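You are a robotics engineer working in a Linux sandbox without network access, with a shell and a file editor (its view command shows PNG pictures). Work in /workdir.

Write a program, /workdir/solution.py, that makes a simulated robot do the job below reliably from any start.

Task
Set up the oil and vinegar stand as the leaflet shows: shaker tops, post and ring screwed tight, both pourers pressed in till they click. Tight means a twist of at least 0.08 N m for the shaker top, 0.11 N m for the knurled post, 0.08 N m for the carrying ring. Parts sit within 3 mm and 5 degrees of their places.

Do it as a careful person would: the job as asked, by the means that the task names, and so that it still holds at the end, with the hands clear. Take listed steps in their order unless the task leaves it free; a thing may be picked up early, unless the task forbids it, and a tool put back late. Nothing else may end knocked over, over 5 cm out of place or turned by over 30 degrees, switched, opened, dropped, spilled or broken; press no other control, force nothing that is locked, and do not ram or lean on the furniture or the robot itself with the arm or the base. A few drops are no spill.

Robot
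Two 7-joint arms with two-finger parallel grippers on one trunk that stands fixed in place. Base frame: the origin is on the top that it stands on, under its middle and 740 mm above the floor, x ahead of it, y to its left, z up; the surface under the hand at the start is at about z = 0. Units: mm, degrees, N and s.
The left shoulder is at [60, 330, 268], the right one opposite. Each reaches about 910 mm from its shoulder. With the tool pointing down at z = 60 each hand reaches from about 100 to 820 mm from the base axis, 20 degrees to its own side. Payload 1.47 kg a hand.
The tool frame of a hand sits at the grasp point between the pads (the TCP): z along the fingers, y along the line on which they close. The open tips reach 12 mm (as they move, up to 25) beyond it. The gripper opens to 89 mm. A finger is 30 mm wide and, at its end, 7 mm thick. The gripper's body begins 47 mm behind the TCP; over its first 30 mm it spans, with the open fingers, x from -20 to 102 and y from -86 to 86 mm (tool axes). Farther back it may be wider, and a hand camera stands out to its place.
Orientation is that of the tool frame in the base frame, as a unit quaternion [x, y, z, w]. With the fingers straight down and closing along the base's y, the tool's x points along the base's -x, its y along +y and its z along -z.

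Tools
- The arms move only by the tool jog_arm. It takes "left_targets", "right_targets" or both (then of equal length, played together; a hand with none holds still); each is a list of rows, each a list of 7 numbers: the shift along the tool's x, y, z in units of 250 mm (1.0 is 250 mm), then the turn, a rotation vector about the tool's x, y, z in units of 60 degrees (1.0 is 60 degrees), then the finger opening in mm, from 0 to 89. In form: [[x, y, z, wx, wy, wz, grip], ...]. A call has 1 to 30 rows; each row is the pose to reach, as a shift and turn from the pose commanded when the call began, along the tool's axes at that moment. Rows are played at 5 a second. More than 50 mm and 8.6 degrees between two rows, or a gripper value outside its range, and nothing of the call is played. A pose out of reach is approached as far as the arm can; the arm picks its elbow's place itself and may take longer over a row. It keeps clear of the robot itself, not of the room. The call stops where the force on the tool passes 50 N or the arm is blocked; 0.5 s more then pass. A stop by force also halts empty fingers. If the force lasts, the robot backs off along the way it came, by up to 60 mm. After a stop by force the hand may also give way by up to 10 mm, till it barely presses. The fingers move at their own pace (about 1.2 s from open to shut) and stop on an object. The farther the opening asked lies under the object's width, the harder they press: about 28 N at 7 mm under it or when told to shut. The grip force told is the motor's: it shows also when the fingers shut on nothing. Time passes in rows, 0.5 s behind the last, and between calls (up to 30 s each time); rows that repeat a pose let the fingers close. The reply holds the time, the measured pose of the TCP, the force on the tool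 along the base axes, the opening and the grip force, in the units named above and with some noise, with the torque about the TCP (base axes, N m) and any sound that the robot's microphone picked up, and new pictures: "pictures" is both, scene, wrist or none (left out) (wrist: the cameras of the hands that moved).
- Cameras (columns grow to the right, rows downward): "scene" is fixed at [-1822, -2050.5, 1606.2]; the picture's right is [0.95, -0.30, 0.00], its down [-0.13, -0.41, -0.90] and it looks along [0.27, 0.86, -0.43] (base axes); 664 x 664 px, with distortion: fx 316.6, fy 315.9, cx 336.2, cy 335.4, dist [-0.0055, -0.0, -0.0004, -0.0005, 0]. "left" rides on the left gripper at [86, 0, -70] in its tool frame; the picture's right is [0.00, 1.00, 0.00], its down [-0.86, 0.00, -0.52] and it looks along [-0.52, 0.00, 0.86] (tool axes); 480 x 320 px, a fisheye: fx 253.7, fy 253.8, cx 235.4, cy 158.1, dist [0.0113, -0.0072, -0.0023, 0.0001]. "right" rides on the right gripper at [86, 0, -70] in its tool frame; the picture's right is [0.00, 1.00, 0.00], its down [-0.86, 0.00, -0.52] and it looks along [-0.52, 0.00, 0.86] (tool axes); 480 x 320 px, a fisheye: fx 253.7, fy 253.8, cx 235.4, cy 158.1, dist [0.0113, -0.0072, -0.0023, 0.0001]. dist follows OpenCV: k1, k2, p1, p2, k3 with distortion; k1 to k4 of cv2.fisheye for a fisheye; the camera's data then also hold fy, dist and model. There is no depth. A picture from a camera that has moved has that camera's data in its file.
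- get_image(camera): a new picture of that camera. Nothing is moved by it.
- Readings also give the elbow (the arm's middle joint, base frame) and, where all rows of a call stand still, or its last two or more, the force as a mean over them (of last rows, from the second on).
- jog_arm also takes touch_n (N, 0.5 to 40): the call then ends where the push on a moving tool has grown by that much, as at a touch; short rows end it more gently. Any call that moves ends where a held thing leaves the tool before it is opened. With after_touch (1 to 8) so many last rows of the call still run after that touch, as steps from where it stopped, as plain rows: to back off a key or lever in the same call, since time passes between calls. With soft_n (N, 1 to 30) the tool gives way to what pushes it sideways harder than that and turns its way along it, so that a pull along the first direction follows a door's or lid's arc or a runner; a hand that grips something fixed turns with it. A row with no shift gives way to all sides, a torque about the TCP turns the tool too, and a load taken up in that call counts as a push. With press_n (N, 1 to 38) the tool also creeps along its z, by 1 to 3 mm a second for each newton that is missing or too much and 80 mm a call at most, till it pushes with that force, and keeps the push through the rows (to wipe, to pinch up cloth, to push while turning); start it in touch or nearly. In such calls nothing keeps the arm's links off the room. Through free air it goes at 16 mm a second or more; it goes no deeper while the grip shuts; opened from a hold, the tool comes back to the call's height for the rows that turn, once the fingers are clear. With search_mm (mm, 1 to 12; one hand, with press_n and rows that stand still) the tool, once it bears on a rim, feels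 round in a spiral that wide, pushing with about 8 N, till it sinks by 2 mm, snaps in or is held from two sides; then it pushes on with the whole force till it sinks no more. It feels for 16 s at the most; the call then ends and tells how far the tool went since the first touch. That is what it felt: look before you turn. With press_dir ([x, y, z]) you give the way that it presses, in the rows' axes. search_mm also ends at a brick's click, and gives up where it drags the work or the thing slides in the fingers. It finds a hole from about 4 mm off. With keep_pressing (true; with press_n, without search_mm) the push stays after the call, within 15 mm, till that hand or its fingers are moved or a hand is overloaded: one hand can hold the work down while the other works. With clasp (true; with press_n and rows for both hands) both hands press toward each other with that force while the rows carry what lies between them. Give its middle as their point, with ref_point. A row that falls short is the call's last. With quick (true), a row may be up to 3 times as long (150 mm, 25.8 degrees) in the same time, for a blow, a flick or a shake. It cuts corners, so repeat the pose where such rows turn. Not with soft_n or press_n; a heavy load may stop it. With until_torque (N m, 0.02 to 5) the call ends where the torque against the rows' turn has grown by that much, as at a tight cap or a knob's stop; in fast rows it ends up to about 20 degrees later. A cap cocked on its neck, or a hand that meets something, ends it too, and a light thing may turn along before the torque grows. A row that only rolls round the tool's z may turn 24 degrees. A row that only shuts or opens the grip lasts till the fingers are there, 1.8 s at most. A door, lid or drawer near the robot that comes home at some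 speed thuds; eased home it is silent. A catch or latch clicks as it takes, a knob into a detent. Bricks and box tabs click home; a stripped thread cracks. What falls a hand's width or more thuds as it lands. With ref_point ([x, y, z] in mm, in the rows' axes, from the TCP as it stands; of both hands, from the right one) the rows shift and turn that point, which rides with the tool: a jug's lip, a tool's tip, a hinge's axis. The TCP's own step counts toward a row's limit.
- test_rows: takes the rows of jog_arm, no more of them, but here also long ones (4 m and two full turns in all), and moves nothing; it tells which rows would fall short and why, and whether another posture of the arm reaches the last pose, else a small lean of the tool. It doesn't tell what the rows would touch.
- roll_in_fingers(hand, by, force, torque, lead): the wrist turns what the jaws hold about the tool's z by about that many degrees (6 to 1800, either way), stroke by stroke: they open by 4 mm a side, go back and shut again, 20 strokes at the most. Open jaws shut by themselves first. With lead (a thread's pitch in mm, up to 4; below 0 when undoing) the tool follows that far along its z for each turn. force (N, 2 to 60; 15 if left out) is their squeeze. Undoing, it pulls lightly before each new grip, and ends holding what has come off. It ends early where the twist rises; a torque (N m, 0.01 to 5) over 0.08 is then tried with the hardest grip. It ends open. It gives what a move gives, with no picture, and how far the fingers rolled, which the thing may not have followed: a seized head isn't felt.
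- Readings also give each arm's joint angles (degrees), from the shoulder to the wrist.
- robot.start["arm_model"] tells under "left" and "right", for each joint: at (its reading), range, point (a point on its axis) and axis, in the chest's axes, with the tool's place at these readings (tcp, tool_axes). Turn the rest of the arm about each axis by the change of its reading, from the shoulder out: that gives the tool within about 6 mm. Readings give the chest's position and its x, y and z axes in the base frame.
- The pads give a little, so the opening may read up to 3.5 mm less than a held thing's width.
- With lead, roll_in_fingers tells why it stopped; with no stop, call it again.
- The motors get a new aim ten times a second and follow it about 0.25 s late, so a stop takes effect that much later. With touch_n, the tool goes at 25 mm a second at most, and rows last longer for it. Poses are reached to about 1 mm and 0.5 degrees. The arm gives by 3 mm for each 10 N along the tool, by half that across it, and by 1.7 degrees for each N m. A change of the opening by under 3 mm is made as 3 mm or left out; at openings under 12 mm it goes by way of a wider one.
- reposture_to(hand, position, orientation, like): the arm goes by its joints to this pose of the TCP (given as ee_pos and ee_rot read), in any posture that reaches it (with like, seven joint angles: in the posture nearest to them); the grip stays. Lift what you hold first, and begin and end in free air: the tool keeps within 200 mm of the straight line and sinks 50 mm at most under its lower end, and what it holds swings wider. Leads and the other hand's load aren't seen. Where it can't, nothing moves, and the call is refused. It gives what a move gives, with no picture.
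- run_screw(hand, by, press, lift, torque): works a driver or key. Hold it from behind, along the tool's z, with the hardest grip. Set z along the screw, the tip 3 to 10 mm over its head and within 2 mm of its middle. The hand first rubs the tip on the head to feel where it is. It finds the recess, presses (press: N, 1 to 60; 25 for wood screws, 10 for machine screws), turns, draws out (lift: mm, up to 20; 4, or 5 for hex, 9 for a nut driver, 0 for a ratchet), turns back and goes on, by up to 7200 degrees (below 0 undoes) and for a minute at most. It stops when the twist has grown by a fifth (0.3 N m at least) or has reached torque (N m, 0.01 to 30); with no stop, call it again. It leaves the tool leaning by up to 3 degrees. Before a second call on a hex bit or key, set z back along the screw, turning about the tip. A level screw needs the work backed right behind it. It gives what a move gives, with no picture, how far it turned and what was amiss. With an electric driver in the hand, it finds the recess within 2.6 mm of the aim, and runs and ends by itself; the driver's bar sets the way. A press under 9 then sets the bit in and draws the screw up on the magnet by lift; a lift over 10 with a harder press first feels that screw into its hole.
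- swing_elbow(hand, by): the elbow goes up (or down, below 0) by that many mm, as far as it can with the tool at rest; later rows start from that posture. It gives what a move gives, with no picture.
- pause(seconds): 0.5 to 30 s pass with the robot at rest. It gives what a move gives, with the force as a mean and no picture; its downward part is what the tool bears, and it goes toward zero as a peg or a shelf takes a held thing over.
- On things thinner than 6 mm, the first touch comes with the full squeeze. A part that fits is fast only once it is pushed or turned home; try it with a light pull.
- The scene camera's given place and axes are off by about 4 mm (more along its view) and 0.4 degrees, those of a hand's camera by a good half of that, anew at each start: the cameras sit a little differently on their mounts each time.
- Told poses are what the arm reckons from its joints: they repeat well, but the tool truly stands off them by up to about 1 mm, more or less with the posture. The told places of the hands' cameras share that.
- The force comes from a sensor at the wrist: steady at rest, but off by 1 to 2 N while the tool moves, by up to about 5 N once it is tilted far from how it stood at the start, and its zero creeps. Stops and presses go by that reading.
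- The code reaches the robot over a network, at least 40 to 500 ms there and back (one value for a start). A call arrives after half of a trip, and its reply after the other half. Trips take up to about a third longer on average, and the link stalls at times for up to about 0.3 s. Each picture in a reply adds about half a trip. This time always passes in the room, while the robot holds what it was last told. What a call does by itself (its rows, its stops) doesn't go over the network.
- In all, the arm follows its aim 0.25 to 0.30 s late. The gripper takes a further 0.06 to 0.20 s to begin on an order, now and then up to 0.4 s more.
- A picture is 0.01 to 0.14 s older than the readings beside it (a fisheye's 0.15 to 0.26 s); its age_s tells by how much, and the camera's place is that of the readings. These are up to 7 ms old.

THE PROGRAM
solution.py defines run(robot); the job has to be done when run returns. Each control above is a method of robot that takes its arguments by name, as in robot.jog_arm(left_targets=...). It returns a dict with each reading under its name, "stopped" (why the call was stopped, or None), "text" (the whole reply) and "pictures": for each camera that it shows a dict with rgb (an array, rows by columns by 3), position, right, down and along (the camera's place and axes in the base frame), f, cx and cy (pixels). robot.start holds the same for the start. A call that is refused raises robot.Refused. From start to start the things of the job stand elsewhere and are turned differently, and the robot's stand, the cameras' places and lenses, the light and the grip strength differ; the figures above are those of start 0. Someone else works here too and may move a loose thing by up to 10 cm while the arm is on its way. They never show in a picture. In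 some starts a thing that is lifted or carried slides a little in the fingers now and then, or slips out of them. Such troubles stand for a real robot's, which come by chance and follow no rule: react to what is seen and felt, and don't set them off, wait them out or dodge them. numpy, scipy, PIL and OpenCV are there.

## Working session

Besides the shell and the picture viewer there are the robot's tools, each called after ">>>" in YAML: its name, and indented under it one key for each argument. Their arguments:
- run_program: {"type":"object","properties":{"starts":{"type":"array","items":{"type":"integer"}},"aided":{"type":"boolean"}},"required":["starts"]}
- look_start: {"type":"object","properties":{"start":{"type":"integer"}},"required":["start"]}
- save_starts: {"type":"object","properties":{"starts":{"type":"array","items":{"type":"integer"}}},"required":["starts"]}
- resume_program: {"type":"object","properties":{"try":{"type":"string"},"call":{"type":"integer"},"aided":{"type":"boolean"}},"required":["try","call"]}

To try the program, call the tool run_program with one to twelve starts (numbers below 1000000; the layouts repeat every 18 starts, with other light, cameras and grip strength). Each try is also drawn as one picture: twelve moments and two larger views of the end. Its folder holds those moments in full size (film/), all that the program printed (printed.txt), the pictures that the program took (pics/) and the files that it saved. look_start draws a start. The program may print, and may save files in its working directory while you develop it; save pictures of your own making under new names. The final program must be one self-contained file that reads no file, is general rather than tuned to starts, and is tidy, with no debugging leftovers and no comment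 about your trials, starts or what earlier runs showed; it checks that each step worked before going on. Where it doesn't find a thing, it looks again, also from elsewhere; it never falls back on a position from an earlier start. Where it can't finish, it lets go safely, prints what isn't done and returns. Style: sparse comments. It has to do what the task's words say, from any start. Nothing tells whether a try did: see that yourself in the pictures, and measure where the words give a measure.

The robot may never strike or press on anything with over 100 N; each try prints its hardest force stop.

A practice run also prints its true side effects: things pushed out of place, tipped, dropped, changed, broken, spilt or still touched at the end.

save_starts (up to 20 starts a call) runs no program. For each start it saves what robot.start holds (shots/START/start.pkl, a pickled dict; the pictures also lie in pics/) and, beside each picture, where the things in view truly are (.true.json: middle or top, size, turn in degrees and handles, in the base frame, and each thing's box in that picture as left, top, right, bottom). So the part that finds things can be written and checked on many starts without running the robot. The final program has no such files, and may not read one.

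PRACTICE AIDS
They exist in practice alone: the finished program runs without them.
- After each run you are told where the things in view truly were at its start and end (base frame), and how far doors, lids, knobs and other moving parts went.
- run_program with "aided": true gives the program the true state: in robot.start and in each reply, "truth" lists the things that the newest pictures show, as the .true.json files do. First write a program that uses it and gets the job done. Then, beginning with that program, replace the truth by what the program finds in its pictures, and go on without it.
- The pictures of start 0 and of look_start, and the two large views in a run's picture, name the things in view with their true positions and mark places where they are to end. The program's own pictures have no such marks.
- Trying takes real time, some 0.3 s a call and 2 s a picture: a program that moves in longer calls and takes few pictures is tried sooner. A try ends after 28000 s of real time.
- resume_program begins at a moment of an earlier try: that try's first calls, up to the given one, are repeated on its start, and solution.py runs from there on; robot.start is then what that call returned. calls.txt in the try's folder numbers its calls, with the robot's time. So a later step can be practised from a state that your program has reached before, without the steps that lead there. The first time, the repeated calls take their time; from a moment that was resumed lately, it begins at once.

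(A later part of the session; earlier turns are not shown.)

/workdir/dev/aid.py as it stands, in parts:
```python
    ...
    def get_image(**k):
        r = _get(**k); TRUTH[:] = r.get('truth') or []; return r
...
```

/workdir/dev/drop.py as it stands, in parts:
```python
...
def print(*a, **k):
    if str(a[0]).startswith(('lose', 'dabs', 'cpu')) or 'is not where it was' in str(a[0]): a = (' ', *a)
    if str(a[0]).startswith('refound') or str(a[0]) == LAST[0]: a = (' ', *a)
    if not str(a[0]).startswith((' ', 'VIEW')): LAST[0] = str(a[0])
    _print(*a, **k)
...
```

```bash
cd /workdir && sed -n 1518,1934p solution.py
```

```text
# ---------------------------------------------------------------- the job

TIGHT, RUN_IN, PUTS, PATIENCE = .2, 24, 3, 3600
# Places to try round a seat: along the camera's line of sight, where the picture tells least, and across it.
DABS = sorted(((u, v, 0) for u in np.arange(-4.5, 5, 1.5) for v in np.arange(-3, 4, 1.5) if u * u + 2 * v * v < 21),
              key=lambda dab: dab[0] ** 2 + 2 * dab[1] ** 2)


class Job:
    def __init__(self, robot):
        self.cell = Cell(robot)
        self.sight = Sight(self.cell)
        plinth = self.plinth = Thing('plinth', PLINTH)
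        shakers = [Shaker('salt shaker', plinth, at(*SQUARE_SEATS[0], 20)),
                   Shaker('pepper shaker', plinth, at(*SQUARE_SEATS[1], 20), BLACK)]
        bottles = [Bottle('oil bottle', plinth, at(*ROUND_SEATS[0], 20), GREEN),
                   Bottle('vinegar bottle', plinth, at(*ROUND_SEATS[1], 20), RED)]
        post = Post('knurled post', plinth, at(*STUD, 20))
        self.parts = [*shakers, *(Top('shaker top', shaker, at(z=48)) for shaker in shakers),
                      post, Ring('carrying ring', post, at(z=130)),
                      *bottles, *(Pourer('pourer', bottle, at(z=100)) for bottle in bottles)]
        self.cell.things = [plinth, Leaflet('leaflet', Leaflet.solids), Block('block', Block.solids),
                            *sorted(self.parts, key=lambda part: (-np.prod(part.high - part.low), WHITE in part.skin_kinds))]
        self.stops, self.puts = None, 0

    def seats(self, part):
        pose = part.base.pose @ part.seat @ at(z=part.travel)
        pose[:3, :3] = self.plinth.pose[:3, :3]
        return pose @ rot_z(part.spins)

    def is_seated(self, part):
        off, slack = inv(self.seats(part)[0]) @ part.pose, 2 if part.home or part.turned > 200 else 1
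        return (length(off[:2, 3]) < 2.8 * slack and -part.travel - 6 < off[2, 3] < 2.8 * slack
                and angle_between(off[:3, 2], UP) < 4 * slack)

    def check_stand(self, view):
        plinth = self.plinth
        if plinth.pose is None:
            raise Trouble('the stand was moved')
        plinth.pose = at(z=-plinth.pose[2, 3]) @ plinth.pose
        if self.sight.refit(plinth, view, [3, 3, .3, 0, 0, 2]) < SEEN:
            raise self.sight.lose(plinth)

    def plan_grasp(self, part):
        """A grasp on the part or its loose twin, and the places to set it down at if that grasp cannot fit it."""
        cell, seats = self.cell, self.seats(part)
        for detour in False, True:
            for twin in (each for each in self.parts if each.name == part.name and each.host is None):
                part.trade_places(twin)
                plan, stops = cell.plan_detour(part, seats) if detour else (cell.plan_pick(part, seats), None)
                if plan:
                    return plan, stops
                part.trade_places(twin)
        try:
            self.drag_out(part)
        finally:
            self.sight.lose(part)
        raise Trouble(f'no way to take hold of the {part.name} where it lay')

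    def drag_out(self, part):
        (cost, arm, pose, joints, *_), shift = self.cell.plan_drag(part)
        if np.isinf(cost):
            return
        part.handled = True
        arm.set_grip(0)
        self.cell.take_turn(arm, joints)
        if any(arm.straight(each, step=4, touch_n=4)['stopped'] for each in (pose, at(z=-15) @ pose)):
            arm.straight(shift @ arm.aim, step=2, press_n=4, press_dir=(-arm.aim[2, :3]).tolist())
        arm.straight(arm.aim @ at(z=-HOVER), step=10)

    def grip_on(self, arm, part, hold):
        arm.set_grip(0)
        if abs(arm.width - hold.width) > 3.5:
            raise self.sight.lose(part)

    def is_caught(self, arm, view):
        """Whether the part in the hand withstands a light pull, as it does once its thread has taken."""
        start = arm.aim
        arm.straight(at(z=4) @ start, step=2, hold=2)
        caught = arm.read('wrist_force')[2] < view.force[2] - 5
        if caught:
            arm.straight(start, step=2)
        return caught

    def pick(self, part, plan):
        cell, sight, arm, hold = self.cell, self.sight, plan.arm, plan.hold
        held, before = inv(part.pose) @ plan.pose, part.middle
        arm.set_grip(plan.opening)
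        cell.take_turn(arm, plan.joints)
        view = sight.look(arm)
        if len(cell.found()) < len(cell.things):
            return
        for thing in cell.things:
            if thing is not part and thing.host is None and thing.distance(before) < 80:
                sight.refit(thing, view, [2, 2, 0, 0, 0, 2])
        if isinstance(part, Top) and (part.handled or part.pose[2, 2] < .9) and sight.turn_over(part, view):
            return
        upright, cornered = abs(part.pose[2, 2]) > .9, isinstance(part, Shaker)
        restarts = frame(before) @ rot_z([0, 30, -30] if upright and cornered else [0]) @ frame(-before)
        support = sight.refit(part, view, [4, 4, 0, 0, 0, 6 * (cornered or not upright)], restarts=restarts)
        if not support > SEEN or cornered and WHITE in part.skin_kinds and shows_black(view, part):
            raise sight.lose(part)
        pose, seat = part.pose @ held, self.seats(part)[0]
        if length(part.middle - before) > 12 or length(turn_of(inv(plan.pose) @ pose)) > 15 or self.is_seated(part):
            return
        if np.isinf(cell.rate(arm, pose[None], pose[None] @ at(z=-HOVER), plan.opening)[1][0]):
            return
        part.handled = True
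        arm.straight(pose @ at(z=-HOVER + 15))
        if arm.straight(pose, step=5, touch_n=7)['stopped']:
            raise sight.lose(part)
        self.grip_on(arm, part, hold)
        part.taken, sunk = part.pose, cell.ground(part).depth(part.pose[:3, 3]).clip(0, 20)
        arm.take_on(part, hold, inv(held))
        if part.turns and length((part.taken - seat)[:3, 3]) < 30 and self.is_caught(arm, view):
            self.let_go(arm, part.base, seat)
            return self.check_seated(arm, part)
        part.turned, part.home = 0, False
        arm.straight(at(z=RISE + sunk) @ arm.aim, step=5)

    def hand_over(self, giver):
        """Passes a shaker top that was taken by its rim to the other hand, which so gets it by the crown."""
        cell, top, taker = self.cell, giver.load, self.cell.other(giver)
        yaw = np.degrees(np.arctan2(giver.grasp[0, 1], giver.grasp[0, 0]))
        crosswise = at(z=8 + tip_reach(giver.width)) @ pointing_down([yaw - 90, yaw + 90])
        offering, facing, held = cell.plan_meeting(giver, crosswise)
        taker.set_grip(60)
        cell.take_turn(giver, offering)
        cell.travel(taker, facing)
        try:
            taker.straight(top.pose @ held @ at(z=-25))
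            if not taker.straight(top.pose @ held, step=4, touch_n=5)['stopped']:
                taker.set_grip(0)
            if abs(taker.width - giver.held_width) > 3.5:
                raise Trouble('the shaker top did not change hands')
            giver.load, top.taken, self.puts = None, at(), 0
            taker.take_on(top, top.holds[0], inv(held))
        finally:
            free = cell.other(top.host)
            free.set_grip(60)
            free.straight(free.aim @ at(z=-AWAY))

    def bring_over(self, arm, seats):
        """Brings the part in the hand over one of the seats. Returns that seat's number and a picture from there."""
        part = arm.load
        part.local = arm.grasp
        plan = self.cell.plan_place(arm, part, seats, inv(part.local), arm.hold)
        if np.isinf(plan.cost):
            self.puts = PUTS
            raise Trouble(f'the {part.name} cannot be put down with this grasp')
        chosen = length((seats - plan.pose @ part.local).reshape(-1, 16)).argmin()
        self.cell.take_turn(arm, plan.joints)
        view = self.sight.look(arm)
        pads, sideways = arm.pose @ at(z=tip_reach(arm.width) - arm.hold.depth), np.cross(arm.pose[:3, 1], UP)
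        slides = [frame(aside * sideways - down * UP) for aside in (-8, 0, 8) for down in (3, 11)]
        support = self.sight.refit(part, view, [1.6 - abs(arm.pose[2, 2]), .3, 2, .3, 3, .5], pads, slides, [5, .3, 5, .3, 6, .5])
        if support < SEEN - .1 and self.puts <= PUTS:
            self.puts = PUTS
            raise Trouble(f'the {part.name} does not sit in the hand as meant')
        return chosen, view

    def lower(self, arm, seat, entry, beyond=8):
        """Lowers the part till it touches, slowly from the height entry above the seat on.
        Returns how high it stands then, if it has not slid down in the fingers."""
        target = seat @ inv(arm.load.local)
        if length((arm.aim - target)[:2, 3]) > .1:
            arm.straight(at(z=entry + 12) @ target, step=10)
        if not arm.straight(at(z=entry + 5) @ target, step=4, touch_n=7)['stopped']:
            lag = (arm.aim - arm.pose)[:3, 3] * [1, 1, 0]
            if not arm.straight(at(*lag - beyond * UP) @ target, step=1.5, touch_n=5)['stopped']:
                raise Trouble(f'the {arm.load.name} met no seat')
        return (arm.pose @ arm.grasp - seat)[2, 3]

    def dab_in(self, arm, seat, view):
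        """Dabs the part down round its seat till one dab proves clearly lower than the rim, then round that one.
        A touch just where the picture puts the seat is proof enough, but not for the shallow seat of a shaker top."""
        part, overlap, toward = arm.load, arm.load.overlap, seat[:3, 3] - view.eye
        shifts = at(*(rot_z(np.degrees(np.arctan2(toward[1], toward[0])))[:3, :3] @ np.transpose(DABS)))
        slid = max(0, (arm.pose @ arm.grasp - part.pose)[2, 3])
        spots, tried, heights, entered = list(shifts @ seat), [], [], False
        while spots:
            tried.append(spots.pop(0))
            heights.append(self.lower(arm, tried[-1], overlap))
            if abs(heights[-1] - slid) < 2.5 and not isinstance(part, Top):
                return
            if not entered and min(heights) < np.clip(max(heights), overlap, overlap + 1.3 * slid + 2) - .45 * overlap:
                entered, spots = True, list(shifts[:9] @ tried[np.argmin(heights)])
            if entered and heights[-1] < min(heights) + 1 or part.turns and self.is_caught(arm, view):
                return
            arm.straight(at(z=overlap + 3) @ arm.aim, step=10)
        raise Trouble(f'the {part.name} does not go in')

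    def let_go(self, arm, host, pose):
        part, arm.load = arm.load, None
        part.host = host
        part.pose = pose
        arm.set_grip(arm.held_width + 10)
        arm.straight(arm.aim @ at(z=-HOVER))

    def put(self, arm):
        part, base = arm.load, arm.load.base
        chosen, view = self.bring_over(arm, self.seats(part))
        self.check_stand(view)
        if base is not self.plinth and not self.sight.refit(base, view, [.7, .7, 0, 0, 0, 1.5], restarts=()) > SEEN:
            raise Trouble(f'the {base.name} is not seen in its place') if self.puts < PUTS else self.sight.lose(base)
        seat = self.seats(part)[chosen]
        self.dab_in(arm, seat, view)
        if (part.pose - seat)[2, 3] > 2.3:
            arm.jog(arm.aim[None], hold=4, press_n=9, press_dir=(-arm.aim[2, :3]).tolist())
        self.let_go(arm, base, seat)
        self.check_seated(arm, part)

    def check_seated(self, arm, part):
        view, meant = self.sight.look(arm), part.local
        self.check_stand(view)
        if self.sight.refit(part, view, [.7, .7, 2, 1, 1, 2], part.pose, restarts=()) < SEEN or not self.is_seated(part):
            raise self.sight.lose(part)
        part.local = meant

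    def reach_down(self, part, opening):
        """Brings a hand just above the seated part. Returns the arm, the grip pose, its roll and all the free rolls."""
        hold, ring = part.finish, isinstance(part, Ring)
        from_above = hold.spot @ pointing_down(0) @ at(z=hold.depth - tip_reach(hold.width))
        arm, rolls, joints = self.cell.plan_strokes(part.pose @ from_above, opening, 180 if ring else 48)
        first = np.abs(rolls - 180 * round(rolls.mean() / 180)).argmin() if ring else 0 if part.turns else len(rolls) // 2
        arm.set_grip(opening)
        self.cell.take_turn(arm, joints[first])
        view, place = self.sight.look(arm), part.local[:3, 3]
        self.check_stand(view)
        support = self.sight.refit(part, view, [1.2, 1.2, 0, 0, 0, 3 * ring], restarts=())
        bare_neck = isinstance(part, Top) and support < CLEAR and not shows_holes(view, part.pose @ at(z=16))
        if support < SEEN or bare_neck:
            raise self.sight.lose(part)
        grip = part.pose @ from_above
        part.local[:3, 3] = place
        arm.straight(grip @ rot_z(rolls[first]) @ at(z=-45))
        if arm.straight(grip @ rot_z(rolls[first]), step=5, touch_n=7)['stopped']:
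            raise Trouble(f'the hand met something at the {part.name}')
        return arm, grip, rolls[first], rolls

    def press(self, part):
        """Presses on the collar with the finger tips, shut on the spout, till it clicks."""
        arm = self.reach_down(part, part.finish.width + 6)[0]
        start, zero, arm.heard = arm.aim, arm.read('wrist_force'), ''
        arm.straight(start @ at(z=3))
        self.grip_on(arm, part, part.finish)
        for depth in np.arange(4, 40, 1.5):
            arm.straight(start @ at(z=depth))
            force = arm.read('wrist_force') - zero
            if 'snap' in arm.heard or force[2] > 41:
                break
            start = at(*.15 * force[:2]) @ start
        if 'snap' in arm.heard:
            part.local, part.home = part.local @ at(z=-part.travel), True
        arm.straight(arm.pose, step=5)
        arm.set_grip(30)
        arm.straight(arm.aim @ at(z=-HOVER), step=10)
        self.check_seated(arm, part)
        if not part.home:
            raise Trouble('the pourer does not click')

    def screw(self, part):
        ring, total = isinstance(part, Ring), 360 * part.turns
        opening, before = 56 if ring else part.finish.width + 12, part.turned
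        arm, grip, roll, rolls = self.reach_down(part, opening)
        if ring and not part.turned:
            roll = self.square_up(arm, part, grip, roll, rolls)
        for _ in range(30):
            zero, idle = arm.read('wrist_force'), arm.read('wrist_torque')[2]
            self.grip_on(arm, part, part.finish)
            grip = at(*.1 * (arm.read('wrist_force') - zero)[:2]) @ grip
            span = rolls[-1] - roll
            fast = np.clip(total - 60 - part.turned, 0, span)
            angles = np.r_[np.linspace(0, fast, int(fast / 22) + 2), np.linspace(fast, span, int((span - fast) / 4) + 2)]
            angles = np.unique(angles)[1:]
            sunk = (np.minimum(part.turned + angles, total) - min(part.turned, total)) * part.travel / total
            reply = arm.follow(grip @ rot_z(roll + angles) @ at(z=sunk), until_torque=TIGHT)
            tight = reply['stopped'] or arm.read('wrist_torque')[2] - idle > .8 * TIGHT
            done = (turn_of(inv(grip @ rot_z(roll)) @ arm.pose)[2] + 10) % 360 - 10
            sunk = np.interp(done, angles, sunk)
            part.turned += done
            part.local = part.local @ rot_z(-done) @ at(z=-sunk)
            grip = grip @ at(z=sunk)
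            arm.set_grip(opening)
            if tight or part.turned > total + 400:
                break
            roll = arm.roll(grip, roll + done, rolls[0] + (roll + done - rolls[0]) % 180 * ring)
        # A stop that comes too soon counts only if a new grip meets it again.
        part.home = bool(tight) and (part.turned > total - 100 or before > max(total / 2, part.turned - 30))
        arm.straight(arm.aim @ at(z=-HOVER))
        if not tight:
            raise self.sight.lose(part)
        self.check_seated(arm, part)
        if not part.home:
            raise Trouble(f'the {part.name} is not yet tight')

    def square_up(self, arm, ring, grip, roll, rolls):
        """The ring ends a little past whole turns from where its thread takes, and the thread takes anew only after a
        forward turn. So the ring is eased up and turned forward into line with the stand. Returns the hand's roll."""
        in_line = roll + (turn_of(inv(self.plinth.pose) @ ring.pose)[2] - 3) % 180 + np.array([-180, 0, 180])
        in_line = in_line[(in_line >= rolls[0] + RUN_IN) & (in_line < rolls[-1])]
        if not len(in_line):
            return roll
        goal, raised = in_line[np.abs(in_line - roll).argmin()], grip @ at(z=-3.4)
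        arm.set_grip(0)
        # A thread that has taken is freed only under the pull; turning it back otherwise would loosen the post.
        for back in range(0, 12, 2):
            arm.straight(raised @ rot_z(roll - back), step=.35)
            if (arm.aim - arm.pose)[2, 3] < 2:
                arm.roll(raised, arm.roll(raised, roll - back, goal - RUN_IN), goal)
                break
        else:
            goal = roll
        arm.straight(grip @ rot_z(goal) @ at(z=.4), step=.7)
        ring.local = ring.local @ rot_z(roll - goal)
        return goal

    def set_down(self, arm):
        part, stop = arm.load, self.stops[self.bring_over(arm, self.stops)[0]]
        if self.puts <= PUTS:
            part.local = arm.grasp
        self.lower(arm, stop, 0, 25)
        self.let_go(arm, None, stop)
        if self.puts > PUTS:
            self.sight.lose(part)

    def advance(self, part):
        """Does the next thing that the part needs."""
        cell = self.cell
        self.sight.search()
        if isinstance(part.host, Arm):
            self.puts += 1
            if self.puts > PUTS:
                self.stops = cell.resting_places(part.host)
            if self.stops is not None:
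                self.set_down(part.host)
            elif part.host.hold is Top.by_rim:
                self.hand_over(part.host)
            else:
                self.put(part.host)
        elif part.host is None and self.is_seated(part):
            part.ride_on(part.base)
            part.local[:3] = (part.seat @ at(z=part.travel * (not part.turned)) @ rot_z(turn_of(part.local)[2]))[:3]
        elif part.host is None:
            (plan, self.stops), self.puts = self.plan_grasp(part), 0
            self.pick(part, plan)
        elif not part.done:
            self.screw(part) if part.turns else self.press(part)

    def inspect(self):
        """Looks over the finished stand; a part that two pictures miss is given up. Tells whether all is there."""
        sight, misses = self.sight, dict.fromkeys(self.parts, 0)
        sight.search()
        sight.prior, sight.seen = around(self.plinth.middle, 90), 0 * sight.seen
        for _ in range(4):
            view = sight.look_round()
            self.check_stand(view)
            for part in list(misses):
                support = sight.refit(part, view, [.3, .3, .3, 0, 0, 0], restarts=())
                misses[part] += support < SEEN - .1
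                if support >= SEEN - .1:
                    del misses[part]
            if not misses:
                return True
        if max(misses.values()) > 1:
            raise sight.lose(max(misses, key=misses.get))
        return False

    def back_off(self, arm):
        arm.call('pause', seconds=1)
        if arm.lost_load():
            self.sight.lose(arm.load)
            arm.load = None
        if arm.load is None and arm.read('finger_force') > 5:
            arm.set_grip(arm.width + 12)
        if self.cell.gaps(arm, arm.joints[None], arm.width, arm.load_balls())[0] < 15 or arm.pose[2, 3] < 150:
            arm.straight(at(z=RISE) @ arm.aim if arm.load else arm.aim @ at(z=-40))

    def fold_arms(self):
        for arm in self.cell.arms:
            arm.straight(at(z=max(0, 340 - arm.aim[2, 3])) @ arm.aim, step=40)
        self.cell.floor = 265
        for arm in self.cell.arms:
            self.cell.travel(arm, FOLDED)
            self.sight.study(self.sight.look(arm))

    def attempt(self, action, *arguments):
        try:
            return action(*arguments)
        except Trouble as trouble:
            print(trouble)
            self.cell.doubt += 2
            for arm in self.cell.arms if action != self.back_off else ():
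                self.attempt(self.back_off, arm)

    def run(self):
        cell, tries = self.cell, Counter()
        self.attempt(self.fold_arms)
        while cell.readings['clock'] < PATIENCE:
            part = next((part for part in [arm.load for arm in cell.arms] + self.parts if part and not part.done), None)
            cell.doubt *= part in tries
            tries[part] += 1
            if tries[part] > (40 if part else 3) or not part and self.attempt(self.inspect):
                break
            if part:
                self.attempt(self.advance, part)
        for arm in cell.arms:
            if arm.load:
                self.stops, self.puts, cell.floor = cell.resting_places(arm), PUTS + 1, 0
                any(self.attempt(self.set_down, arm) for _ in range(4) if arm.load)
            self.attempt(cell.travel, arm, arm.parked)
        undone = [part.name for part in self.parts if not part.done]
        print('Not done: ' + ', '.join(undone) if undone else 'The stand is set up.')


def run(robot):
    Job(robot).run()
```

```bash
cd /workdir && python - <<'E'
import cv2,glob,numpy as np
fs=sorted(glob.glob('runs/113_start184/pics/*.png'))[-6:]
ims=[cv2.imread(f) for f in fs]
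for f,i in zip(fs,ims): cv2.putText(i,f.split('/')[-1],(3,14),0,.5,(0,255,255))
cv2.imwrite('/tmp/m.png',np.vstack([np.hstack(ims[:3]),np.hstack(ims[3:])]))
E
ls runs/113_start188/pics | grep png | tr '\n' ' '; ls runs/113_start188/film
```

```text
000_left.png 000_right.png 000_scene.png 011_left.png 018_right.png 026_right.png 030_right.png 039_right.png 049_right.png 058_right.png 068_left.png 073_left.png 076_left.png 080_left.png 084_left.png 091_left.png 102_left.png 106_left.png 128_right.png 131_right.png 140_left.png 150_left.png 154_left.png 175_right.png 178_right.png 187_left.png 197_left.png 200_left.png 206_left.png 217_left.png 220_left.png 229_right.png 239_right.png 242_right.png 258_right.png 261_right.png 278_right.png 281_right.png 284_right.png 287_right.png 317_left.png 321_left.png 327_left.png 336_left.png 351_left.png 359_right.png 368_right.png 375_right.png 379_right.png 392_right.png 396_right.png 405_right.png 412_right.png 416_right.png 429_right.png 433_right.png 441_right.png 449_right.png 454_right.png 475_right.png 484_left.png 492_left.png 499_left.png 504_left.png 539_left.png 543_left.png 552_left.png 560_left.png 564_left.png 573_left.png 580_left.png 589_right.png 598_right.png 605_right.png 610_right.png 629_right.png 634_right.png 643_right.png 650_right.png 656_right.png 673_right.png 677_right.png 00_0s.png
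01_37s.png
02_70s.png
03_122s.png
04_174s.png
05_242s.png
06_337s.png
07_472s.png
08_614s.png
09_757s.png
10_886s.png
11_1017s.png
```

View /tmp/m.png

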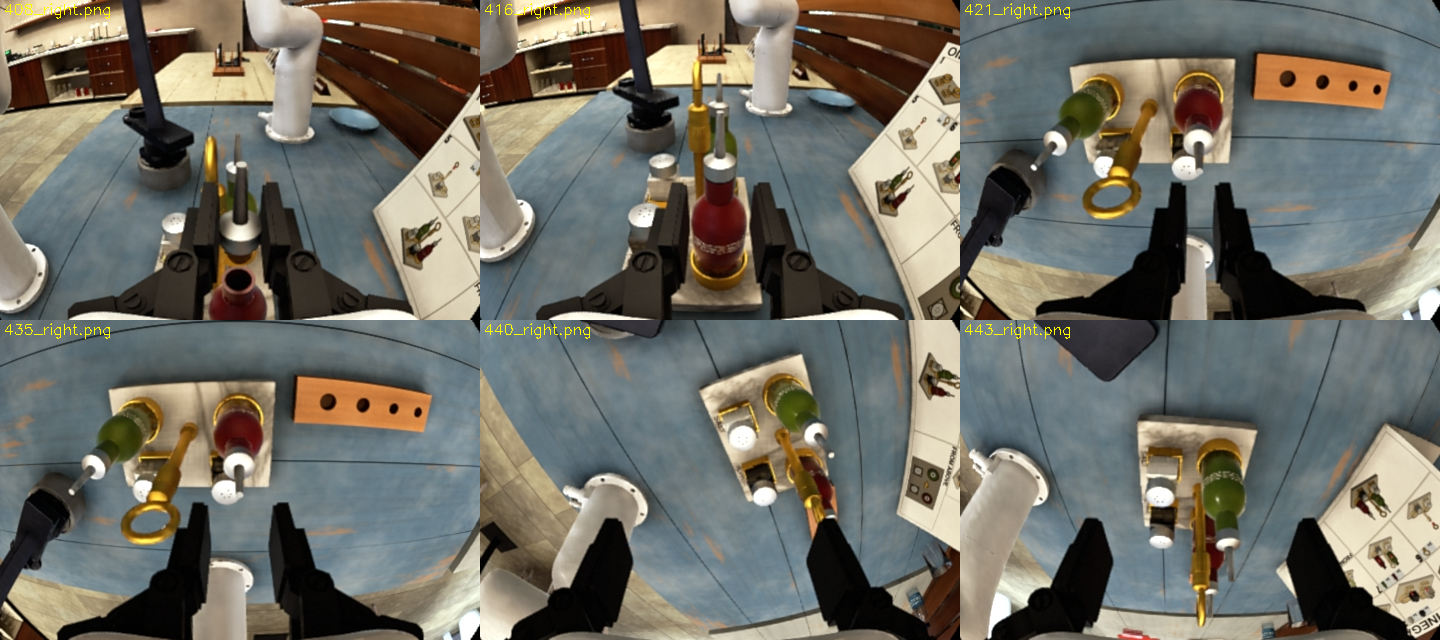

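```bash
cd /workdir && cat dev/aid.py; echo ------; cat dev/r157.py; echo -----; sed -n 205,300p runs/113_start188/calls.txt | tr '\n' ';'
```

```text
# ======== dev aid
import pickle, time, traceback
np.set_printoptions(precision=1, suppress=True, linewidth=250)
import builtins
LOG = open('log.txt', 'w')
def print(*a, **k):
    builtins.print(*a, file=LOG, flush=True)
    if not str(a[0]).startswith((' ', 'VIEW', 'screwed')): builtins.print(NV[0], *[str(x)[-700:] for x in a])
FITS = []; TRUTH = []; NV = [0]; T0 = time.process_time()
_call = Arm.call
NC = [0]; CAP = 900
def call(self, tool, **o):
    NC[0] += 1
    if NC[0] > CAP: raise RuntimeError('call cap')
    try: r = _call(self, tool, **o)
    except Trouble: print('  REFUSED', tool, np.round(self.joints), np.round(o.get('like', [])), np.round(o.get('position', []))); raise
    extra = {k: v for k, v in r.items() if not k.startswith(('left_', 'right_', 'chest', 'stopped', 'left joints', 'right joints')) and k not in ('text', 'pictures', 'truth', 'clock')}
    if tool != 'pause':
        rows = o.get(self.side + '_targets', [])
        print(f"  {r['clock']:.0f} {self.side[0]} {tool[:3]}{len(rows) or ''}", {k: v for k, v in o.items() if k in ('touch_n', 'until_torque', 'search_mm')} or '', self.pose[:3, 3], 'q', np.round(self.joints).astype(int), 'w', self.width, 'F', self.read('wrist_force'), 'Tz %.2f' % self.read('wrist_torque')[2], (r['stopped'] or '').replace('stopped in ', '')[:75], extra or '')
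    return r
Arm.call = call
_take = Sight.take_in
def take_in(self, arm, p):
    v = _take(self, arm, p); v.truth = list(TRUTH); v.n = NV[0]
    import sys
    if sys._getframe(1).f_code.co_name != 'look': return v
    NV[0] += 1; v.n = NV[0]; why = sys._getframe(2).f_code.co_name; why = sys._getframe(3).f_code.co_name if why == 'look_round' else why
    print('VIEW', v.n, why, arm.side, 'cpu %.0f' % (time.process_time() - T0))
    pickle.dump(dict(picture={**p, 'rgb': cv2.imencode('.png', p['rgb'])[1]}, pose=v.pose, tcp=arm.pose, side=arm.side, why=why, truth=v.truth, width=arm.width,
                     blockers=[(b.name, b.solids, b.pose) for b in v.blockers], things=[(t.name, t.pose, getattr(t.host, 'name', getattr(t.host, 'side', None))) for t in self.cell.things]), open(f'v{v.n:03d}.pkl', 'wb'))
    return v
Sight.take_in = take_in
def vs_truth(thing, truth):
    ts = [t for t in truth if thing.name in t['name']]
    if not ts: return ''
    t = min(ts, key=lambda t: length(t['centre'] - thing.middle)); return f"truth {t['centre']} {t['yaw']} {t['tilt']} err {thing.middle - t['centre'] if thing.name != 'leaflet' else (thing.pose - true_pose(t))[:3, 3]}"
_verify = Sight.verify
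def verify(self, *a):
    QUIET[0] = True; r = _verify(self, *a); QUIET[0] = False; return r
Sight.verify = verify
_adopt = Sight.adopt
def adopt(self, thing, support, pose):
    r = _adopt(self, thing, support, pose)
    if r:
        msg = vs_truth(thing, [t for e in self.evidence[::-1] for t in e.view.truth]); u = round(support, 2)
        print('refound' if thing.handled else '  found', thing.name, len(self.evidence), u, thing.middle, np.round(angle_between(thing.pose[:3, 2], UP)), msg)
        ts = [length(t['centre'] - thing.middle) for e in self.evidence for t in e.view.truth if thing.name in t['name']]
        if ts and min(ts) > (40 if thing.name == 'leaflet' else 8) and thing.name != 'plinth': print('BAD FIND', thing.name, u, thing.middle, msg)
    return r
Sight.adopt = adopt
_lower = Job.lower
def lower(self, arm, seat, *a):
    h = _lower(self, arm, seat, *a); print('  dab', arm.load.name, 'h %.1f' % h, 'fit %.1f' % (arm.load.pose - seat)[2, 3]); DAB[0] += 1; return h
Job.lower = lower
DAB = [0]
_dab = Job.dab_in
def dab_in(self, arm, *a):
    DAB[0] = 0
    try: _dab(self, arm, *a)
    finally:
        if DAB[0] > 1: print('dabs', arm.load.name, DAB[0])
Job.dab_in = dab_in
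_lose = Sight.lose
def lose(self, thing):
    import sys
    print('lose', thing.name, 'in', sys._getframe(1).f_code.co_name, thing.middle, vs_truth(thing, TRUTH)); return _lose(self, thing)
Sight.lose = lose
_screw = Job.screw
def screw(self, part):
    try: _screw(self, part)
    finally: print('screwed', part.name, part.turned)
Job.screw = screw
_fit = fit
def fit(thing, views, sigma, pivot=None, others=()):
    if thing.name != 'fingers' and not QUIET[0]:
        FITS.append(dict(view=views[-1].n, name=thing.name, solids=thing.solids, before=thing.pose, sigma=sigma, pivot=pivot, others=[(o.name, o.pose) for o in others], held=isinstance(thing.host, Arm))); pickle.dump(FITS, open('fits.pkl', 'wb'))
    before = thing.pose; u = _fit(thing, views, sigma, pivot, others); d = thing.pose @ inv(before)
    if thing.name == 'fingers': print('    cal', round(u, 2), thing.pose[:3, 3]); return u
    if not QUIET[0]:
        msg = vs_truth(thing, views[-1].truth)
        print('    fit', thing.name, round(u, 2), 'moved', thing.pose[:3, 3] - before[:3, 3], turn_of(d), msg)
    return u
QUIET = [False]
_run = run
def run(robot):
    _get = robot.get_image
    def get_image(**k):
        r = _get(**k); TRUTH[:] = r.get('truth') or []; return r
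    robot.get_image = get_image
    try: _run(robot)
    except Exception: print(traceback.format_exc())
    print('cpu', time.process_time() - T0)
def true_pose(t):
    c, name = np.array(t['centre'], float), t['name']
    if 'leaflet' in name: return at(c[0], c[1], 0) @ rot_z(t['yaw']) @ Leaflet.rests[0]
    if t['tilt'] < 3 or not any(k in name for k in ('ring', 'pourer', 'bottle', 'shaker', 'post')):
        return at(c[0], c[1], t['foot_top_z'][0]) @ rot_z(t['yaw'])
    if 'ring' in name: return at(*c) @ rot_z(t['yaw'] - 90) @ rot_y(t['tilt']) @ rot_z(90) @ at(z=-28.3)
    return at(*c) @ rot_z(t['yaw'] + 180) @ rot_y(t['tilt']) @ at(z=-t['size'][2] / 2)
------

START = [('plinth', 216, -66.6, 20, -45, 0), ('leaflet', 459, 169, 133, -48, 0), ('block', 405, -187, 10, -44, 0), ('oil bottle', 262, 123, 58, 0, 0), ('vinegar bottle', -20, 135, 58, 0, 0)]
def fold_arms(self):
    cell = self.cell; by = {t.name: t for t in cell.things}; arm = cell.arms[0]
    for n, x, y, z, yaw, _ in START: by[n].pose = at(x, y, 0) @ rot_z(yaw) @ by[n].rests[0]
    for p in self.parts[:4]: p.host, p.local, p.home, p.handled = p.base, p.seat.copy(), True, True
    for p, (x, y, yaw) in zip(self.parts[8:], ((497, -317, -149), (526, -223, -51))): p.pose = at(x, y, 11) @ rot_z(yaw + 180) @ rot_y(90) @ at(z=-31)
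    self.parts[5].pose = at(305, 17, 7) @ rot_z(-70 - 90) @ rot_y(98) @ rot_z(90) @ at(z=-28.3)
    cell.set_table(cell.things[0].pose)
    post = self.parts[4]; post.handled = True
    self.parts = self.parts[:NPARTS]
    if arm.width < 30:
        hold = post.holds[0]; arm.grip = 0
        held = hold.spot @ pointing_down(0) @ at(z=hold.depth - tip_reach(hold.width))
        arm.take_on(post, hold, inv(held)); post.taken = at(368, -148, 5)
        if arm.pose[2, 3] < 180:
            view = self.sight.look(arm); print('in touch', view.force); view.force = np.array([1, -1, -4.5])
            print('caught', self.is_caught(arm, view))
            self.let_go(arm, post.base, self.seats(post)[0]); self.check_seated(arm, post)
    else:
        t = [t for t in TR if 'post' in t['name']][0]; print([(t['name'], t['centre'], t['yaw']) for t in TR if 'post' in t['name'] or 'plinth' in t['name']])
        post.pose = at(*t['centre'][:2], 24)
        if MODE == 1:
            _is = Job.is_seated
            import sys
            Job.is_seated = lambda s, p: sys._getframe(1).f_code.co_name == 'check_seated' and _is(s, p)
Job.fold_arms = fold_arms
_cal = Sight.calibrate
def calibrate(self, arm, picture):
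    if arm.width > 80: _cal(self, arm, picture)
    else: self.mounts[arm] = at(1.3, .5, -2.1) @ self.told[arm]
Sight.calibrate = calibrate
_run2 = run; TR = []; MODE = 1; CAP = 90; NPARTS = 5
def run(robot):
    robot.start.update(robot.pause(seconds=1))
    rs = {s: robot.get_image(camera=s) for s in HANDS}; TR[:] = rs['left']['truth']
    robot.start['pictures'] = {s: rs[s]['pictures'][s] for s in HANDS}
    _run2(robot)
-----
205 322.3 s get_image;206 325.7 s jog_arm;207 328.7 s reposture_to;208 330.1 s reposture_to;209 333.4 s jog_arm;210 337.4 s jog_arm;211 339.3 s jog_arm;212 341.0 s pause;213 342.7 s pause;214 344.0 s jog_arm;215 345.1 s jog_arm;216 347.1 s jog_arm;217 348.4 s reposture_to;218 350.7 s reposture_to;219 351.9 s pause;220 352.1 s get_image;221 353.6 s reposture_to;222 354.8 s pause;223 355.0 s get_image;224 358.7 s jog_arm;225 359.9 s reposture_to;226 361.2 s reposture_to;227 364.9 s jog_arm;228 366.6 s jog_arm;229 370.6 s jog_arm;230 372.7 s jog_arm;231 374.4 s pause;232 376.0 s pause;233 377.1 s jog_arm;234 378.2 s jog_arm;235 380.4 s jog_arm;236 381.9 s reposture_to;237 383.1 s pause;238 383.2 s get_image;239 384.7 s reposture_to;240 385.9 s pause;241 386.1 s get_image;242 389.0 s reposture_to;243 390.2 s pause;244 390.3 s get_image;245 395.4 s reposture_to;246 396.6 s pause;247 396.7 s get_image;248 403.7 s jog_arm;249 406.1 s reposture_to;250 407.7 s reposture_to;251 409.2 s reposture_to;252 411.4 s reposture_to;253 412.8 s reposture_to;254 414.0 s reposture_to;255 417.7 s jog_arm;256 419.2 s jog_arm;257 422.9 s jog_arm;258 425.5 s jog_arm;259 427.2 s pause;260 428.5 s jog_arm;261 429.5 s jog_arm;262 431.2 s pause;263 433.3 s jog_arm;264 434.1 s reposture_to;265 435.7 s pause;266 436.8 s jog_arm;267 438.5 s pause;268 439.4 s jog_arm;269 441.0 s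 pause;270 442.1 s jog_arm;271 443.8 s pause;272 445.5 s reposture_to;273 446.7 s reposture_to;274 447.8 s pause;275 448.0 s get_image;276 449.9 s reposture_to;277 451.1 s pause;278 451.2 s get_image;279 453.7 s jog_arm;280 456.5 s reposture_to;281 459.1 s reposture_to;282 461.3 s reposture_to;283 462.5 s pause;284 462.7 s get_image;285 463.9 s jog_arm;286 466.4 s jog_arm;287 467.8 s jog_arm;288 469.5 s jog_arm;289 471.9 s reposture_to;290 473.7 s reposture_to;291 474.9 s pause;292 475.0 s get_image;293 476.8 s jog_arm;294 477.8 s jog_arm;295 480.4 s jog_arm;296 481.5 s jog_arm;297 482.4 s jog_arm;298 483.5 s jog_arm;299 485.6 s jog_arm;300 486.7 s jog_arm;
```

```bash
cd /workdir && cat > solution.py <<'E'
def run(robot):
    print(robot.start['text'])
    for c in ('scene', 'left', 'right'):
        r = robot.get_image(camera=c)
        print([(t['name'], t['centre'], t['tilt']) for t in r.get('truth') or [] if 'pepper' in t['name'] or 'bottle' in t['name']])
    print(robot.pause(seconds=.5)['text'])
E
```

```text
(no output)
```

>>> resume_program:
  try: "113_start188"
  call: 258
  aided: true

```text
start 188: the program ran to its end; ended at 428 s after 4 calls; force stops 0; side effects: none; picture: runs/114_start188/film.png
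truly, at the start (base frame, mm): salt shaker middle [199.0, 226.0, 29.0], turned 98.0 degrees; pepper shaker middle [171.0, -161.0, 29.0], turned 32.0 degrees; vinegar bottle middle [101.0, 138.0, 58.0], turned 40.0 degrees; shaker top middle [394.0, 13.0, 9.0], turned -156.0 degrees; shaker top middle [544.0, -281.0, 9.0], turned -104.0 degrees; knurled post middle [415.0, -117.0, 75.0], turned -45.0 degrees; carrying ring middle [333.0, -223.0, 7.0], turned -67.0 degrees; pourer middle [485.0, -94.0, 11.0], turned -42.0 degrees; pourer middle [416.0, -201.0, 11.0], turned -37.0 degrees; leaflet middle [545.0, 126.0, 133.0], turned -58.0 degrees; fittings block middle [457.0, -159.0, 10.0], turned -45.0 degrees; marble plinth middle [251.0, -32.0, 20.0], turned -45.0 degrees
truly, at the end (base frame, mm): salt shaker middle [194.0, -25.0, 49.0], turned 135.0 degrees; pepper shaker middle [94.0, -181.0, 29.0], turned 31.0 degrees; oil bottle middle [77.0, -106.0, 58.0], turned -69.0 degrees; vinegar bottle middle [101.0, 138.0, 58.0], turned 40.0 degrees; shaker top middle [394.0, 13.0, 9.0], turned -156.0 degrees; shaker top middle [544.0, -281.0, 9.0], turned -104.0 degrees; knurled post middle [415.0, -117.0, 75.0], turned -45.0 degrees; carrying ring middle [333.0, -223.0, 7.0], turned -67.0 degrees; pourer middle [485.0, -94.0, 11.0], turned -42.0 degrees; pourer middle [416.0, -201.0, 11.0], turned -37.0 degrees; marble plinth middle [251.0, -32.0, 20.0], turned -45.0 degrees; fittings block middle [457.0, -159.0, 10.0], turned -45.0 degrees
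clock: 425.5
left_ee_pos: [93.9, -160.1, 136.8]
left_ee_rot: [0.99, 0.006, -0.014, 0.138]
left_wrist_force: [0.4, 0.0, 0.1]
left_wrist_torque: [0.0, 0.07, -0.02]
left_width: 0.0
left_finger_force: 22.4
left_joint angles: [80.1, 2.7, 5.4, 135.7, 5.6, 26.1, 81.5]
left_elbow: [65.9, 264.0, 558.0]
right_ee_pos: [338.9, -563.3, 487.2]
right_ee_rot: [0.94, -0.341, 0.0, 0.0]
right_wrist_force: [0.2, -0.1, -0.1]
right_wrist_torque: [0.0, 0.05, -0.01]
right_width: 88.9
right_finger_force: 0.1
right_joint angles: [-37.9, -14.1, -1.6, 88.1, -0.4, 106.0, 0.4]
right_elbow: [43.0, -319.1, 564.9]
left joints allow a turn about the tool's z of: [50.0, -90.0]
chest position: [-0.1, -0.1, 268.1]
chest axes: [[1.0, 0.0, 0.0], [0.0, 1.0, 0.0], [0.0, 0.0, 1.0]]
[('pepper shaker', [94.0, -181.0, 29.0], 0), ('vinegar bottle', [101.0, 138.0, 58.0], 0)]
[('pepper shaker', [94.0, -181.0, 29.0], 0), ('oil bottle', [77.0, -106.0, 58.0], 0), ('vinegar bottle', [101.0, 138.0, 58.0], 0)]
[('pepper shaker', [94.0, -181.0, 29.0], 0), ('oil bottle', [77.0, -106.0, 58.0], 0), ('vinegar bottle', [101.0, 138.0, 58.0], 0)]
clock: 427.5
left_ee_pos: [94.0, -160.0, 136.7]
left_ee_rot: [0.99, 0.006, -0.014, 0.138]
left_wrist_force: [0.4, 0.0, 0.2]
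left_mean force: [0.47, -0.05, 0.16]
left_wrist_torque: [0.01, 0.06, -0.02]
left_width: 0.0
left_finger_force: 22.2
left_joint angles: [80.1, 2.7, 5.4, 135.7, 5.7, 26.0, 81.4]
left_elbow: [65.9, 264.0, 558.0]
right_ee_pos: [338.9, -563.3, 487.2]
right_ee_rot: [0.94, -0.341, 0.0, 0.0]
right_wrist_force: [0.2, -0.1, -0.1]
right_mean force: [0.21, 0.02, -0.15]
right_wrist_torque: [0.0, 0.05, -0.01]
right_width: 88.9
right_finger_force: 0.0
right_joint angles: [-37.9, -14.1, -1.6, 88.1, -0.4, 106.0, 0.4]
right_elbow: [43.0, -319.1, 564.9]
chest position: [-0.1, -0.1, 268.1]
chest axes: [[1.0, 0.0, 0.0], [0.0, 1.0, 0.0], [0.0, 0.0, 1.0]]
```

>>> resume_program:
  try: "113_start188"
  call: 264
  aided: true

```text
start 188: the program ran to its end; ended at 436 s after 4 calls; force stops 0; side effects: none; picture: runs/115_start188/film.png
truly, at the start (base frame, mm): salt shaker middle [199.0, 226.0, 29.0], turned 98.0 degrees; pepper shaker middle [171.0, -161.0, 29.0], turned 32.0 degrees; vinegar bottle middle [101.0, 138.0, 58.0], turned 40.0 degrees; shaker top middle [394.0, 13.0, 9.0], turned -156.0 degrees; shaker top middle [544.0, -281.0, 9.0], turned -104.0 degrees; knurled post middle [415.0, -117.0, 75.0], turned -45.0 degrees; carrying ring middle [333.0, -223.0, 7.0], turned -67.0 degrees; pourer middle [485.0, -94.0, 11.0], turned -42.0 degrees; pourer middle [416.0, -201.0, 11.0], turned -37.0 degrees; leaflet middle [545.0, 126.0, 133.0], turned -58.0 degrees; fittings block middle [457.0, -159.0, 10.0], turned -45.0 degrees; marble plinth middle [251.0, -32.0, 20.0], turned -45.0 degrees
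truly, at the end (base frame, mm): salt shaker middle [194.0, -25.0, 49.0], turned 135.0 degrees; pepper shaker middle [94.0, -181.0, 29.0], turned 31.0 degrees; oil bottle middle [77.0, -106.0, 58.0], turned -69.0 degrees; vinegar bottle middle [101.0, 138.0, 58.0], turned 40.0 degrees; shaker top middle [394.0, 13.0, 9.0], turned -156.0 degrees; shaker top middle [544.0, -281.0, 9.0], turned -104.0 degrees; knurled post middle [415.0, -117.0, 75.0], turned -45.0 degrees; carrying ring middle [333.0, -223.0, 7.0], turned -67.0 degrees; pourer middle [485.0, -94.0, 11.0], turned -42.0 degrees; pourer middle [416.0, -201.0, 11.0], turned -37.0 degrees; marble plinth middle [251.0, -32.0, 20.0], turned -45.0 degrees; fittings block middle [457.0, -159.0, 10.0], turned -45.0 degrees
clock: 434.1
left_ee_pos: [94.8, -148.7, 174.1]
left_ee_rot: [0.99, 0.006, -0.014, 0.139]
left_wrist_force: [0.1, 1.2, -0.8]
left_wrist_torque: [-0.02, 0.04, -0.02]
left_width: 88.9
left_finger_force: 0.1
left_joint angles: [79.4, -3.6, 5.7, 135.8, 5.9, 32.1, 81.2]
left_elbow: [60.9, 296.0, 564.0]
right_ee_pos: [338.9, -563.3, 487.2]
right_ee_rot: [0.94, -0.341, 0.0, 0.0]
right_wrist_force: [0.2, 0.0, -0.1]
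right_wrist_torque: [-0.01, 0.04, -0.01]
right_width: 88.9
right_finger_force: 0.1
right_joint angles: [-37.9, -14.1, -1.6, 88.1, -0.4, 106.0, 0.4]
right_elbow: [43.0, -319.1, 564.9]
chest position: [-0.1, -0.1, 268.1]
chest axes: [[1.0, 0.0, 0.0], [0.0, 1.0, 0.0], [0.0, 0.0, 1.0]]
stops so far: 1
stopped (left hand): the arm was blocked (hand on the other arm); the commanded pose is now the measured one
[('pepper shaker', [94.0, -181.0, 29.0], 0), ('oil bottle', [77.0, -106.0, 58.0], 0)]
[('pepper shaker', [94.0, -181.0, 29.0], 0), ('oil bottle', [77.0, -106.0, 58.0], 0), ('vinegar bottle', [101.0, 138.0, 58.0], 0)]
[('pepper shaker', [94.0, -181.0, 29.0], 0), ('oil bottle', [77.0, -106.0, 58.0], 0), ('vinegar bottle', [101.0, 138.0, 58.0], 0)]
clock: 436.0
left_ee_pos: [94.7, -148.7, 174.1]
left_ee_rot: [0.99, 0.006, -0.014, 0.139]
left_wrist_force: [0.3, 1.0, -0.5]
left_mean force: [0.25, 1.04, -0.46]
left_wrist_torque: [-0.03, 0.05, -0.02]
left_width: 88.9
left_finger_force: 0.1
left_joint angles: [79.4, -3.6, 5.7, 135.8, 6.0, 32.1, 81.2]
left_elbow: [60.9, 296.0, 564.0]
right_ee_pos: [338.9, -563.3, 487.2]
right_ee_rot: [0.94, -0.341, 0.0, 0.0]
right_wrist_force: [0.2, 0.0, -0.1]
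right_mean force: [0.19, -0.03, -0.13]
right_wrist_torque: [0.0, 0.03, -0.01]
right_width: 88.9
right_finger_force: 0.0
right_joint angles: [-37.9, -14.1, -1.6, 88.1, -0.4, 106.0, 0.4]
right_elbow: [43.0, -319.1, 564.9]
chest position: [-0.1, -0.1, 268.1]
chest axes: [[1.0, 0.0, 0.0], [0.0, 1.0, 0.0], [0.0, 0.0, 1.0]]
stops so far: 1
```

```bash
cd /workdir && cp dev/solution_v21.py solution.py && ls runs/115_start188/pics runs/115_start188/film && sed -n 762,773p solution.py && sed -n 285,312p solution.py && sed -n 1442,1516p solution.py
```

```text
runs/115_start188/film:
00_423s.png
01_423s.png
02_423s.png
03_434s.png
04_434s.png
05_434s.png
06_434s.png
07_434s.png
08_434s.png
09_436s.png
10_436s.png
11_436s.png

runs/115_start188/pics:
309_scene.json
309_scene.png
310_left.json
310_left.png
311_right.json
311_right.png


SQUARE_SEATS = [(-45.5, -36.2), (45.5, -36.2)]
ROUND_SEATS = [(-58.2, 30), (58.2, 30)]
STUD = (0, 12)
PLINTH = [slab(-100, 100, -70, 70, 17.8, 18.8), slab(-99, 99, -69, 69, 0, 17, UNSEEN),
          drum(3.5, 19, 31.5, BRASS, *STUD),
          *(square(20.2, 19, 36.2, BRASS, *xy) for xy in SQUARE_SEATS),
          *(drum(26.5, 19, 40.2, BRASS, *xy) for xy in ROUND_SEATS)]
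MAST = [drum(52, 0, 45), drum(38, 45, 92), slab(-105, 72, -25, 25, 90, 110),
        *(slab(-60 - z / 4, 42 - z / 4.5, -20, 20, z, z + 130) for z in range(110, 900, 130))]

def tip_reach(opening):
    """How far the finger tips lie beyond the TCP."""
    return np.sqrt(55 ** 2 - (opening / 2 - 9) ** 2) - 30


FINGER_ENDS = [slab(-15.35, 14.15, side * 44.9 + .4, side * 52.5 + .4, -6.4, 11.6, FINGER) for side in (1, -1)]


def hand_solids(opening):
    tip, y = tip_reach(opening), opening / 2
    return [slab(-22, 22, -50, 50, -120, -42)] + [solid for side in (1, -1) for solid in (
        slab(-16.5, 16.5, side * (y - .5), side * (y + 12), tip - 50, tip + 1),
        slab(-20, 20, side * (y + 1), side * (y + 44), tip - 110, tip - 42))]


def hand_balls(opening):
    tip, y = tip_reach(opening), opening / 2
    finger = [[x, y + 3.5, tip - 3.5, 3.5] for x in (-12, 0, 12)]
    finger += [[x, y + 6.5, tip - dz, 7] for x in (-9, 9) for dz in (18, 32, 46)]
    finger += [[0, y + 12, tip - 58, 15], [0, y + 31, tip - 73, 16], [0, 30, -68, 24], [0, 22, -110, 32]]
    body = [[0, 0, -68, 24], [-38, 0, -101, 24], [88, 0, -80, 24], [58, 0, -110, 18], [0, 0, -155, 48],
            [0, 0, -205, 42], [0, 0, -250, 45]]
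    return np.vstack([finger, np.multiply(finger, [1, -1, 1, 1]), body])


# ---------------------------------------------------------------- arms

FOLDED = np.array([0, -45, 0, 125, 0, 100, 0.])
    def best_view(self):
        """The arm and joint angles that show the most of what is needed for the least travel."""
        cell, n, options = self.cell, 400, []
        need = self.prior * .3 ** self.seen * np.where(cell.on_table(SPOTS, 30), 1, .02 if cell.table is not None else .2)
        loaded = [arm for arm in cell.arms if arm.load]
        for arm in loaded or cell.arms:
            if cell.table is None:
                places = RNG.uniform([270, -130, 350], [400, 130, 420], (n, 3))
            else:
                places = SPOTS[RNG.choice(len(need), n, p=need / need.sum())] + RNG.normal([0, 0, 290], [130, 130, 60], (n, 3))
            upright = loaded and arm.load.spills
            turns = at(*-arm.pose[:3, 3]) @ arm.pose if upright else pointing_down(0, RNG.uniform(-25, 10, n))
            poses = frame(places) @ rot_z(RNG.uniform(0, 360, n)) @ turns
            q, ok = arm.solve(poses)
            ok &= places[:, 0] > 100
            ok[ok] = cell.gaps(arm, q[ok], OPEN, arm.load_balls(), cell.other(arm).parked) > 30
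            ok &= arm.failures(q) == 0
            q, poses, view = q[ok], poses[ok] @ self.mounts[arm], copy(self.last[arm])
            if not len(q):
                continue
            hand = view.blockers[0]
            held = [Thing(arm.load.name, arm.load.hull, hand.pose @ arm.load.local)] if loaded else []
            seen = quality(view, apply(view.pose @ inv(poses), SPOTS), [hand, *held])
            effort = 200 + np.abs(q - arm.joints).max(1) + np.abs(cell.other(arm).joints - cell.other(arm).parked).max()
            for i in np.argsort(-seen @ need / effort)[:12]:
                view.pose = poses[i]
                options.append((seen[i] * (quality(view, SPOTS, [cell.trunk, *cell.found()]) > 0) @ need / effort[i], arm, q[i]))
        if not options:
            raise Trouble('no place to look from')
        return best_of(options)[1:]

    def look_round(self):
        for arm in self.cell.arms:
            self.cell.rise(arm)
        arm, joints = self.best_view()
        if arm.load is None and arm.grip < OPEN:
            arm.set_grip(OPEN)
        self.cell.take_turn(arm, joints)
        return self.look(arm)

    def study(self, view):
        cell = self.cell
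        self.evidence = [*self.evidence[1 - MEMORY:], view.evidence]
        self.seen += quality(view, SPOTS, [*view.blockers, *cell.found()])
        awaited = set()
        for thing in cell.things:
            # A part is not looked for while a larger one is missing that might pass for it, as a shiny black one for white.
            if thing.local is not None or len(self.evidence) < 2 or awaited & set(thing.skin_kinds):
                continue
            leans = (False, True)[:1 + (isinstance(thing, Part) and len(self.evidence) > (3 if thing.handled else 15))]
            tasks = [(source, lean) for lean in leans for source in self.evidence[::-1] if (thing, lean) not in source.searched]
            for source, lean in tasks:
                source.searched.add((thing, lean))
            if not (thing.handled and self.search_stand(thing)):
                any(self.detect(thing, *task) for task in tasks)
            if cell.table is None:
                if thing.local is None:
                    return
                cell.set_table(thing.pose)
            if thing.local is None and isinstance(thing, Part):
                awaited |= {WHITE if kind == BLACK else kind for kind in thing.skin_kinds}

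    def search(self):
        """Looks from place to place till all things are found."""
        cell = self.cell
        for _ in range(20):
            missing = [thing for thing in cell.things if thing.local is None]
            cell.floor = max([0] + [min(cell.assembly(thing)[0].high[2], 265) for thing in missing])
            if not missing:
                cell.last_places = []
                return
            self.study(self.look_round())
        self.seen /= 2
        raise Trouble('not found: ' + ', '.join(thing.name for thing in missing))
```

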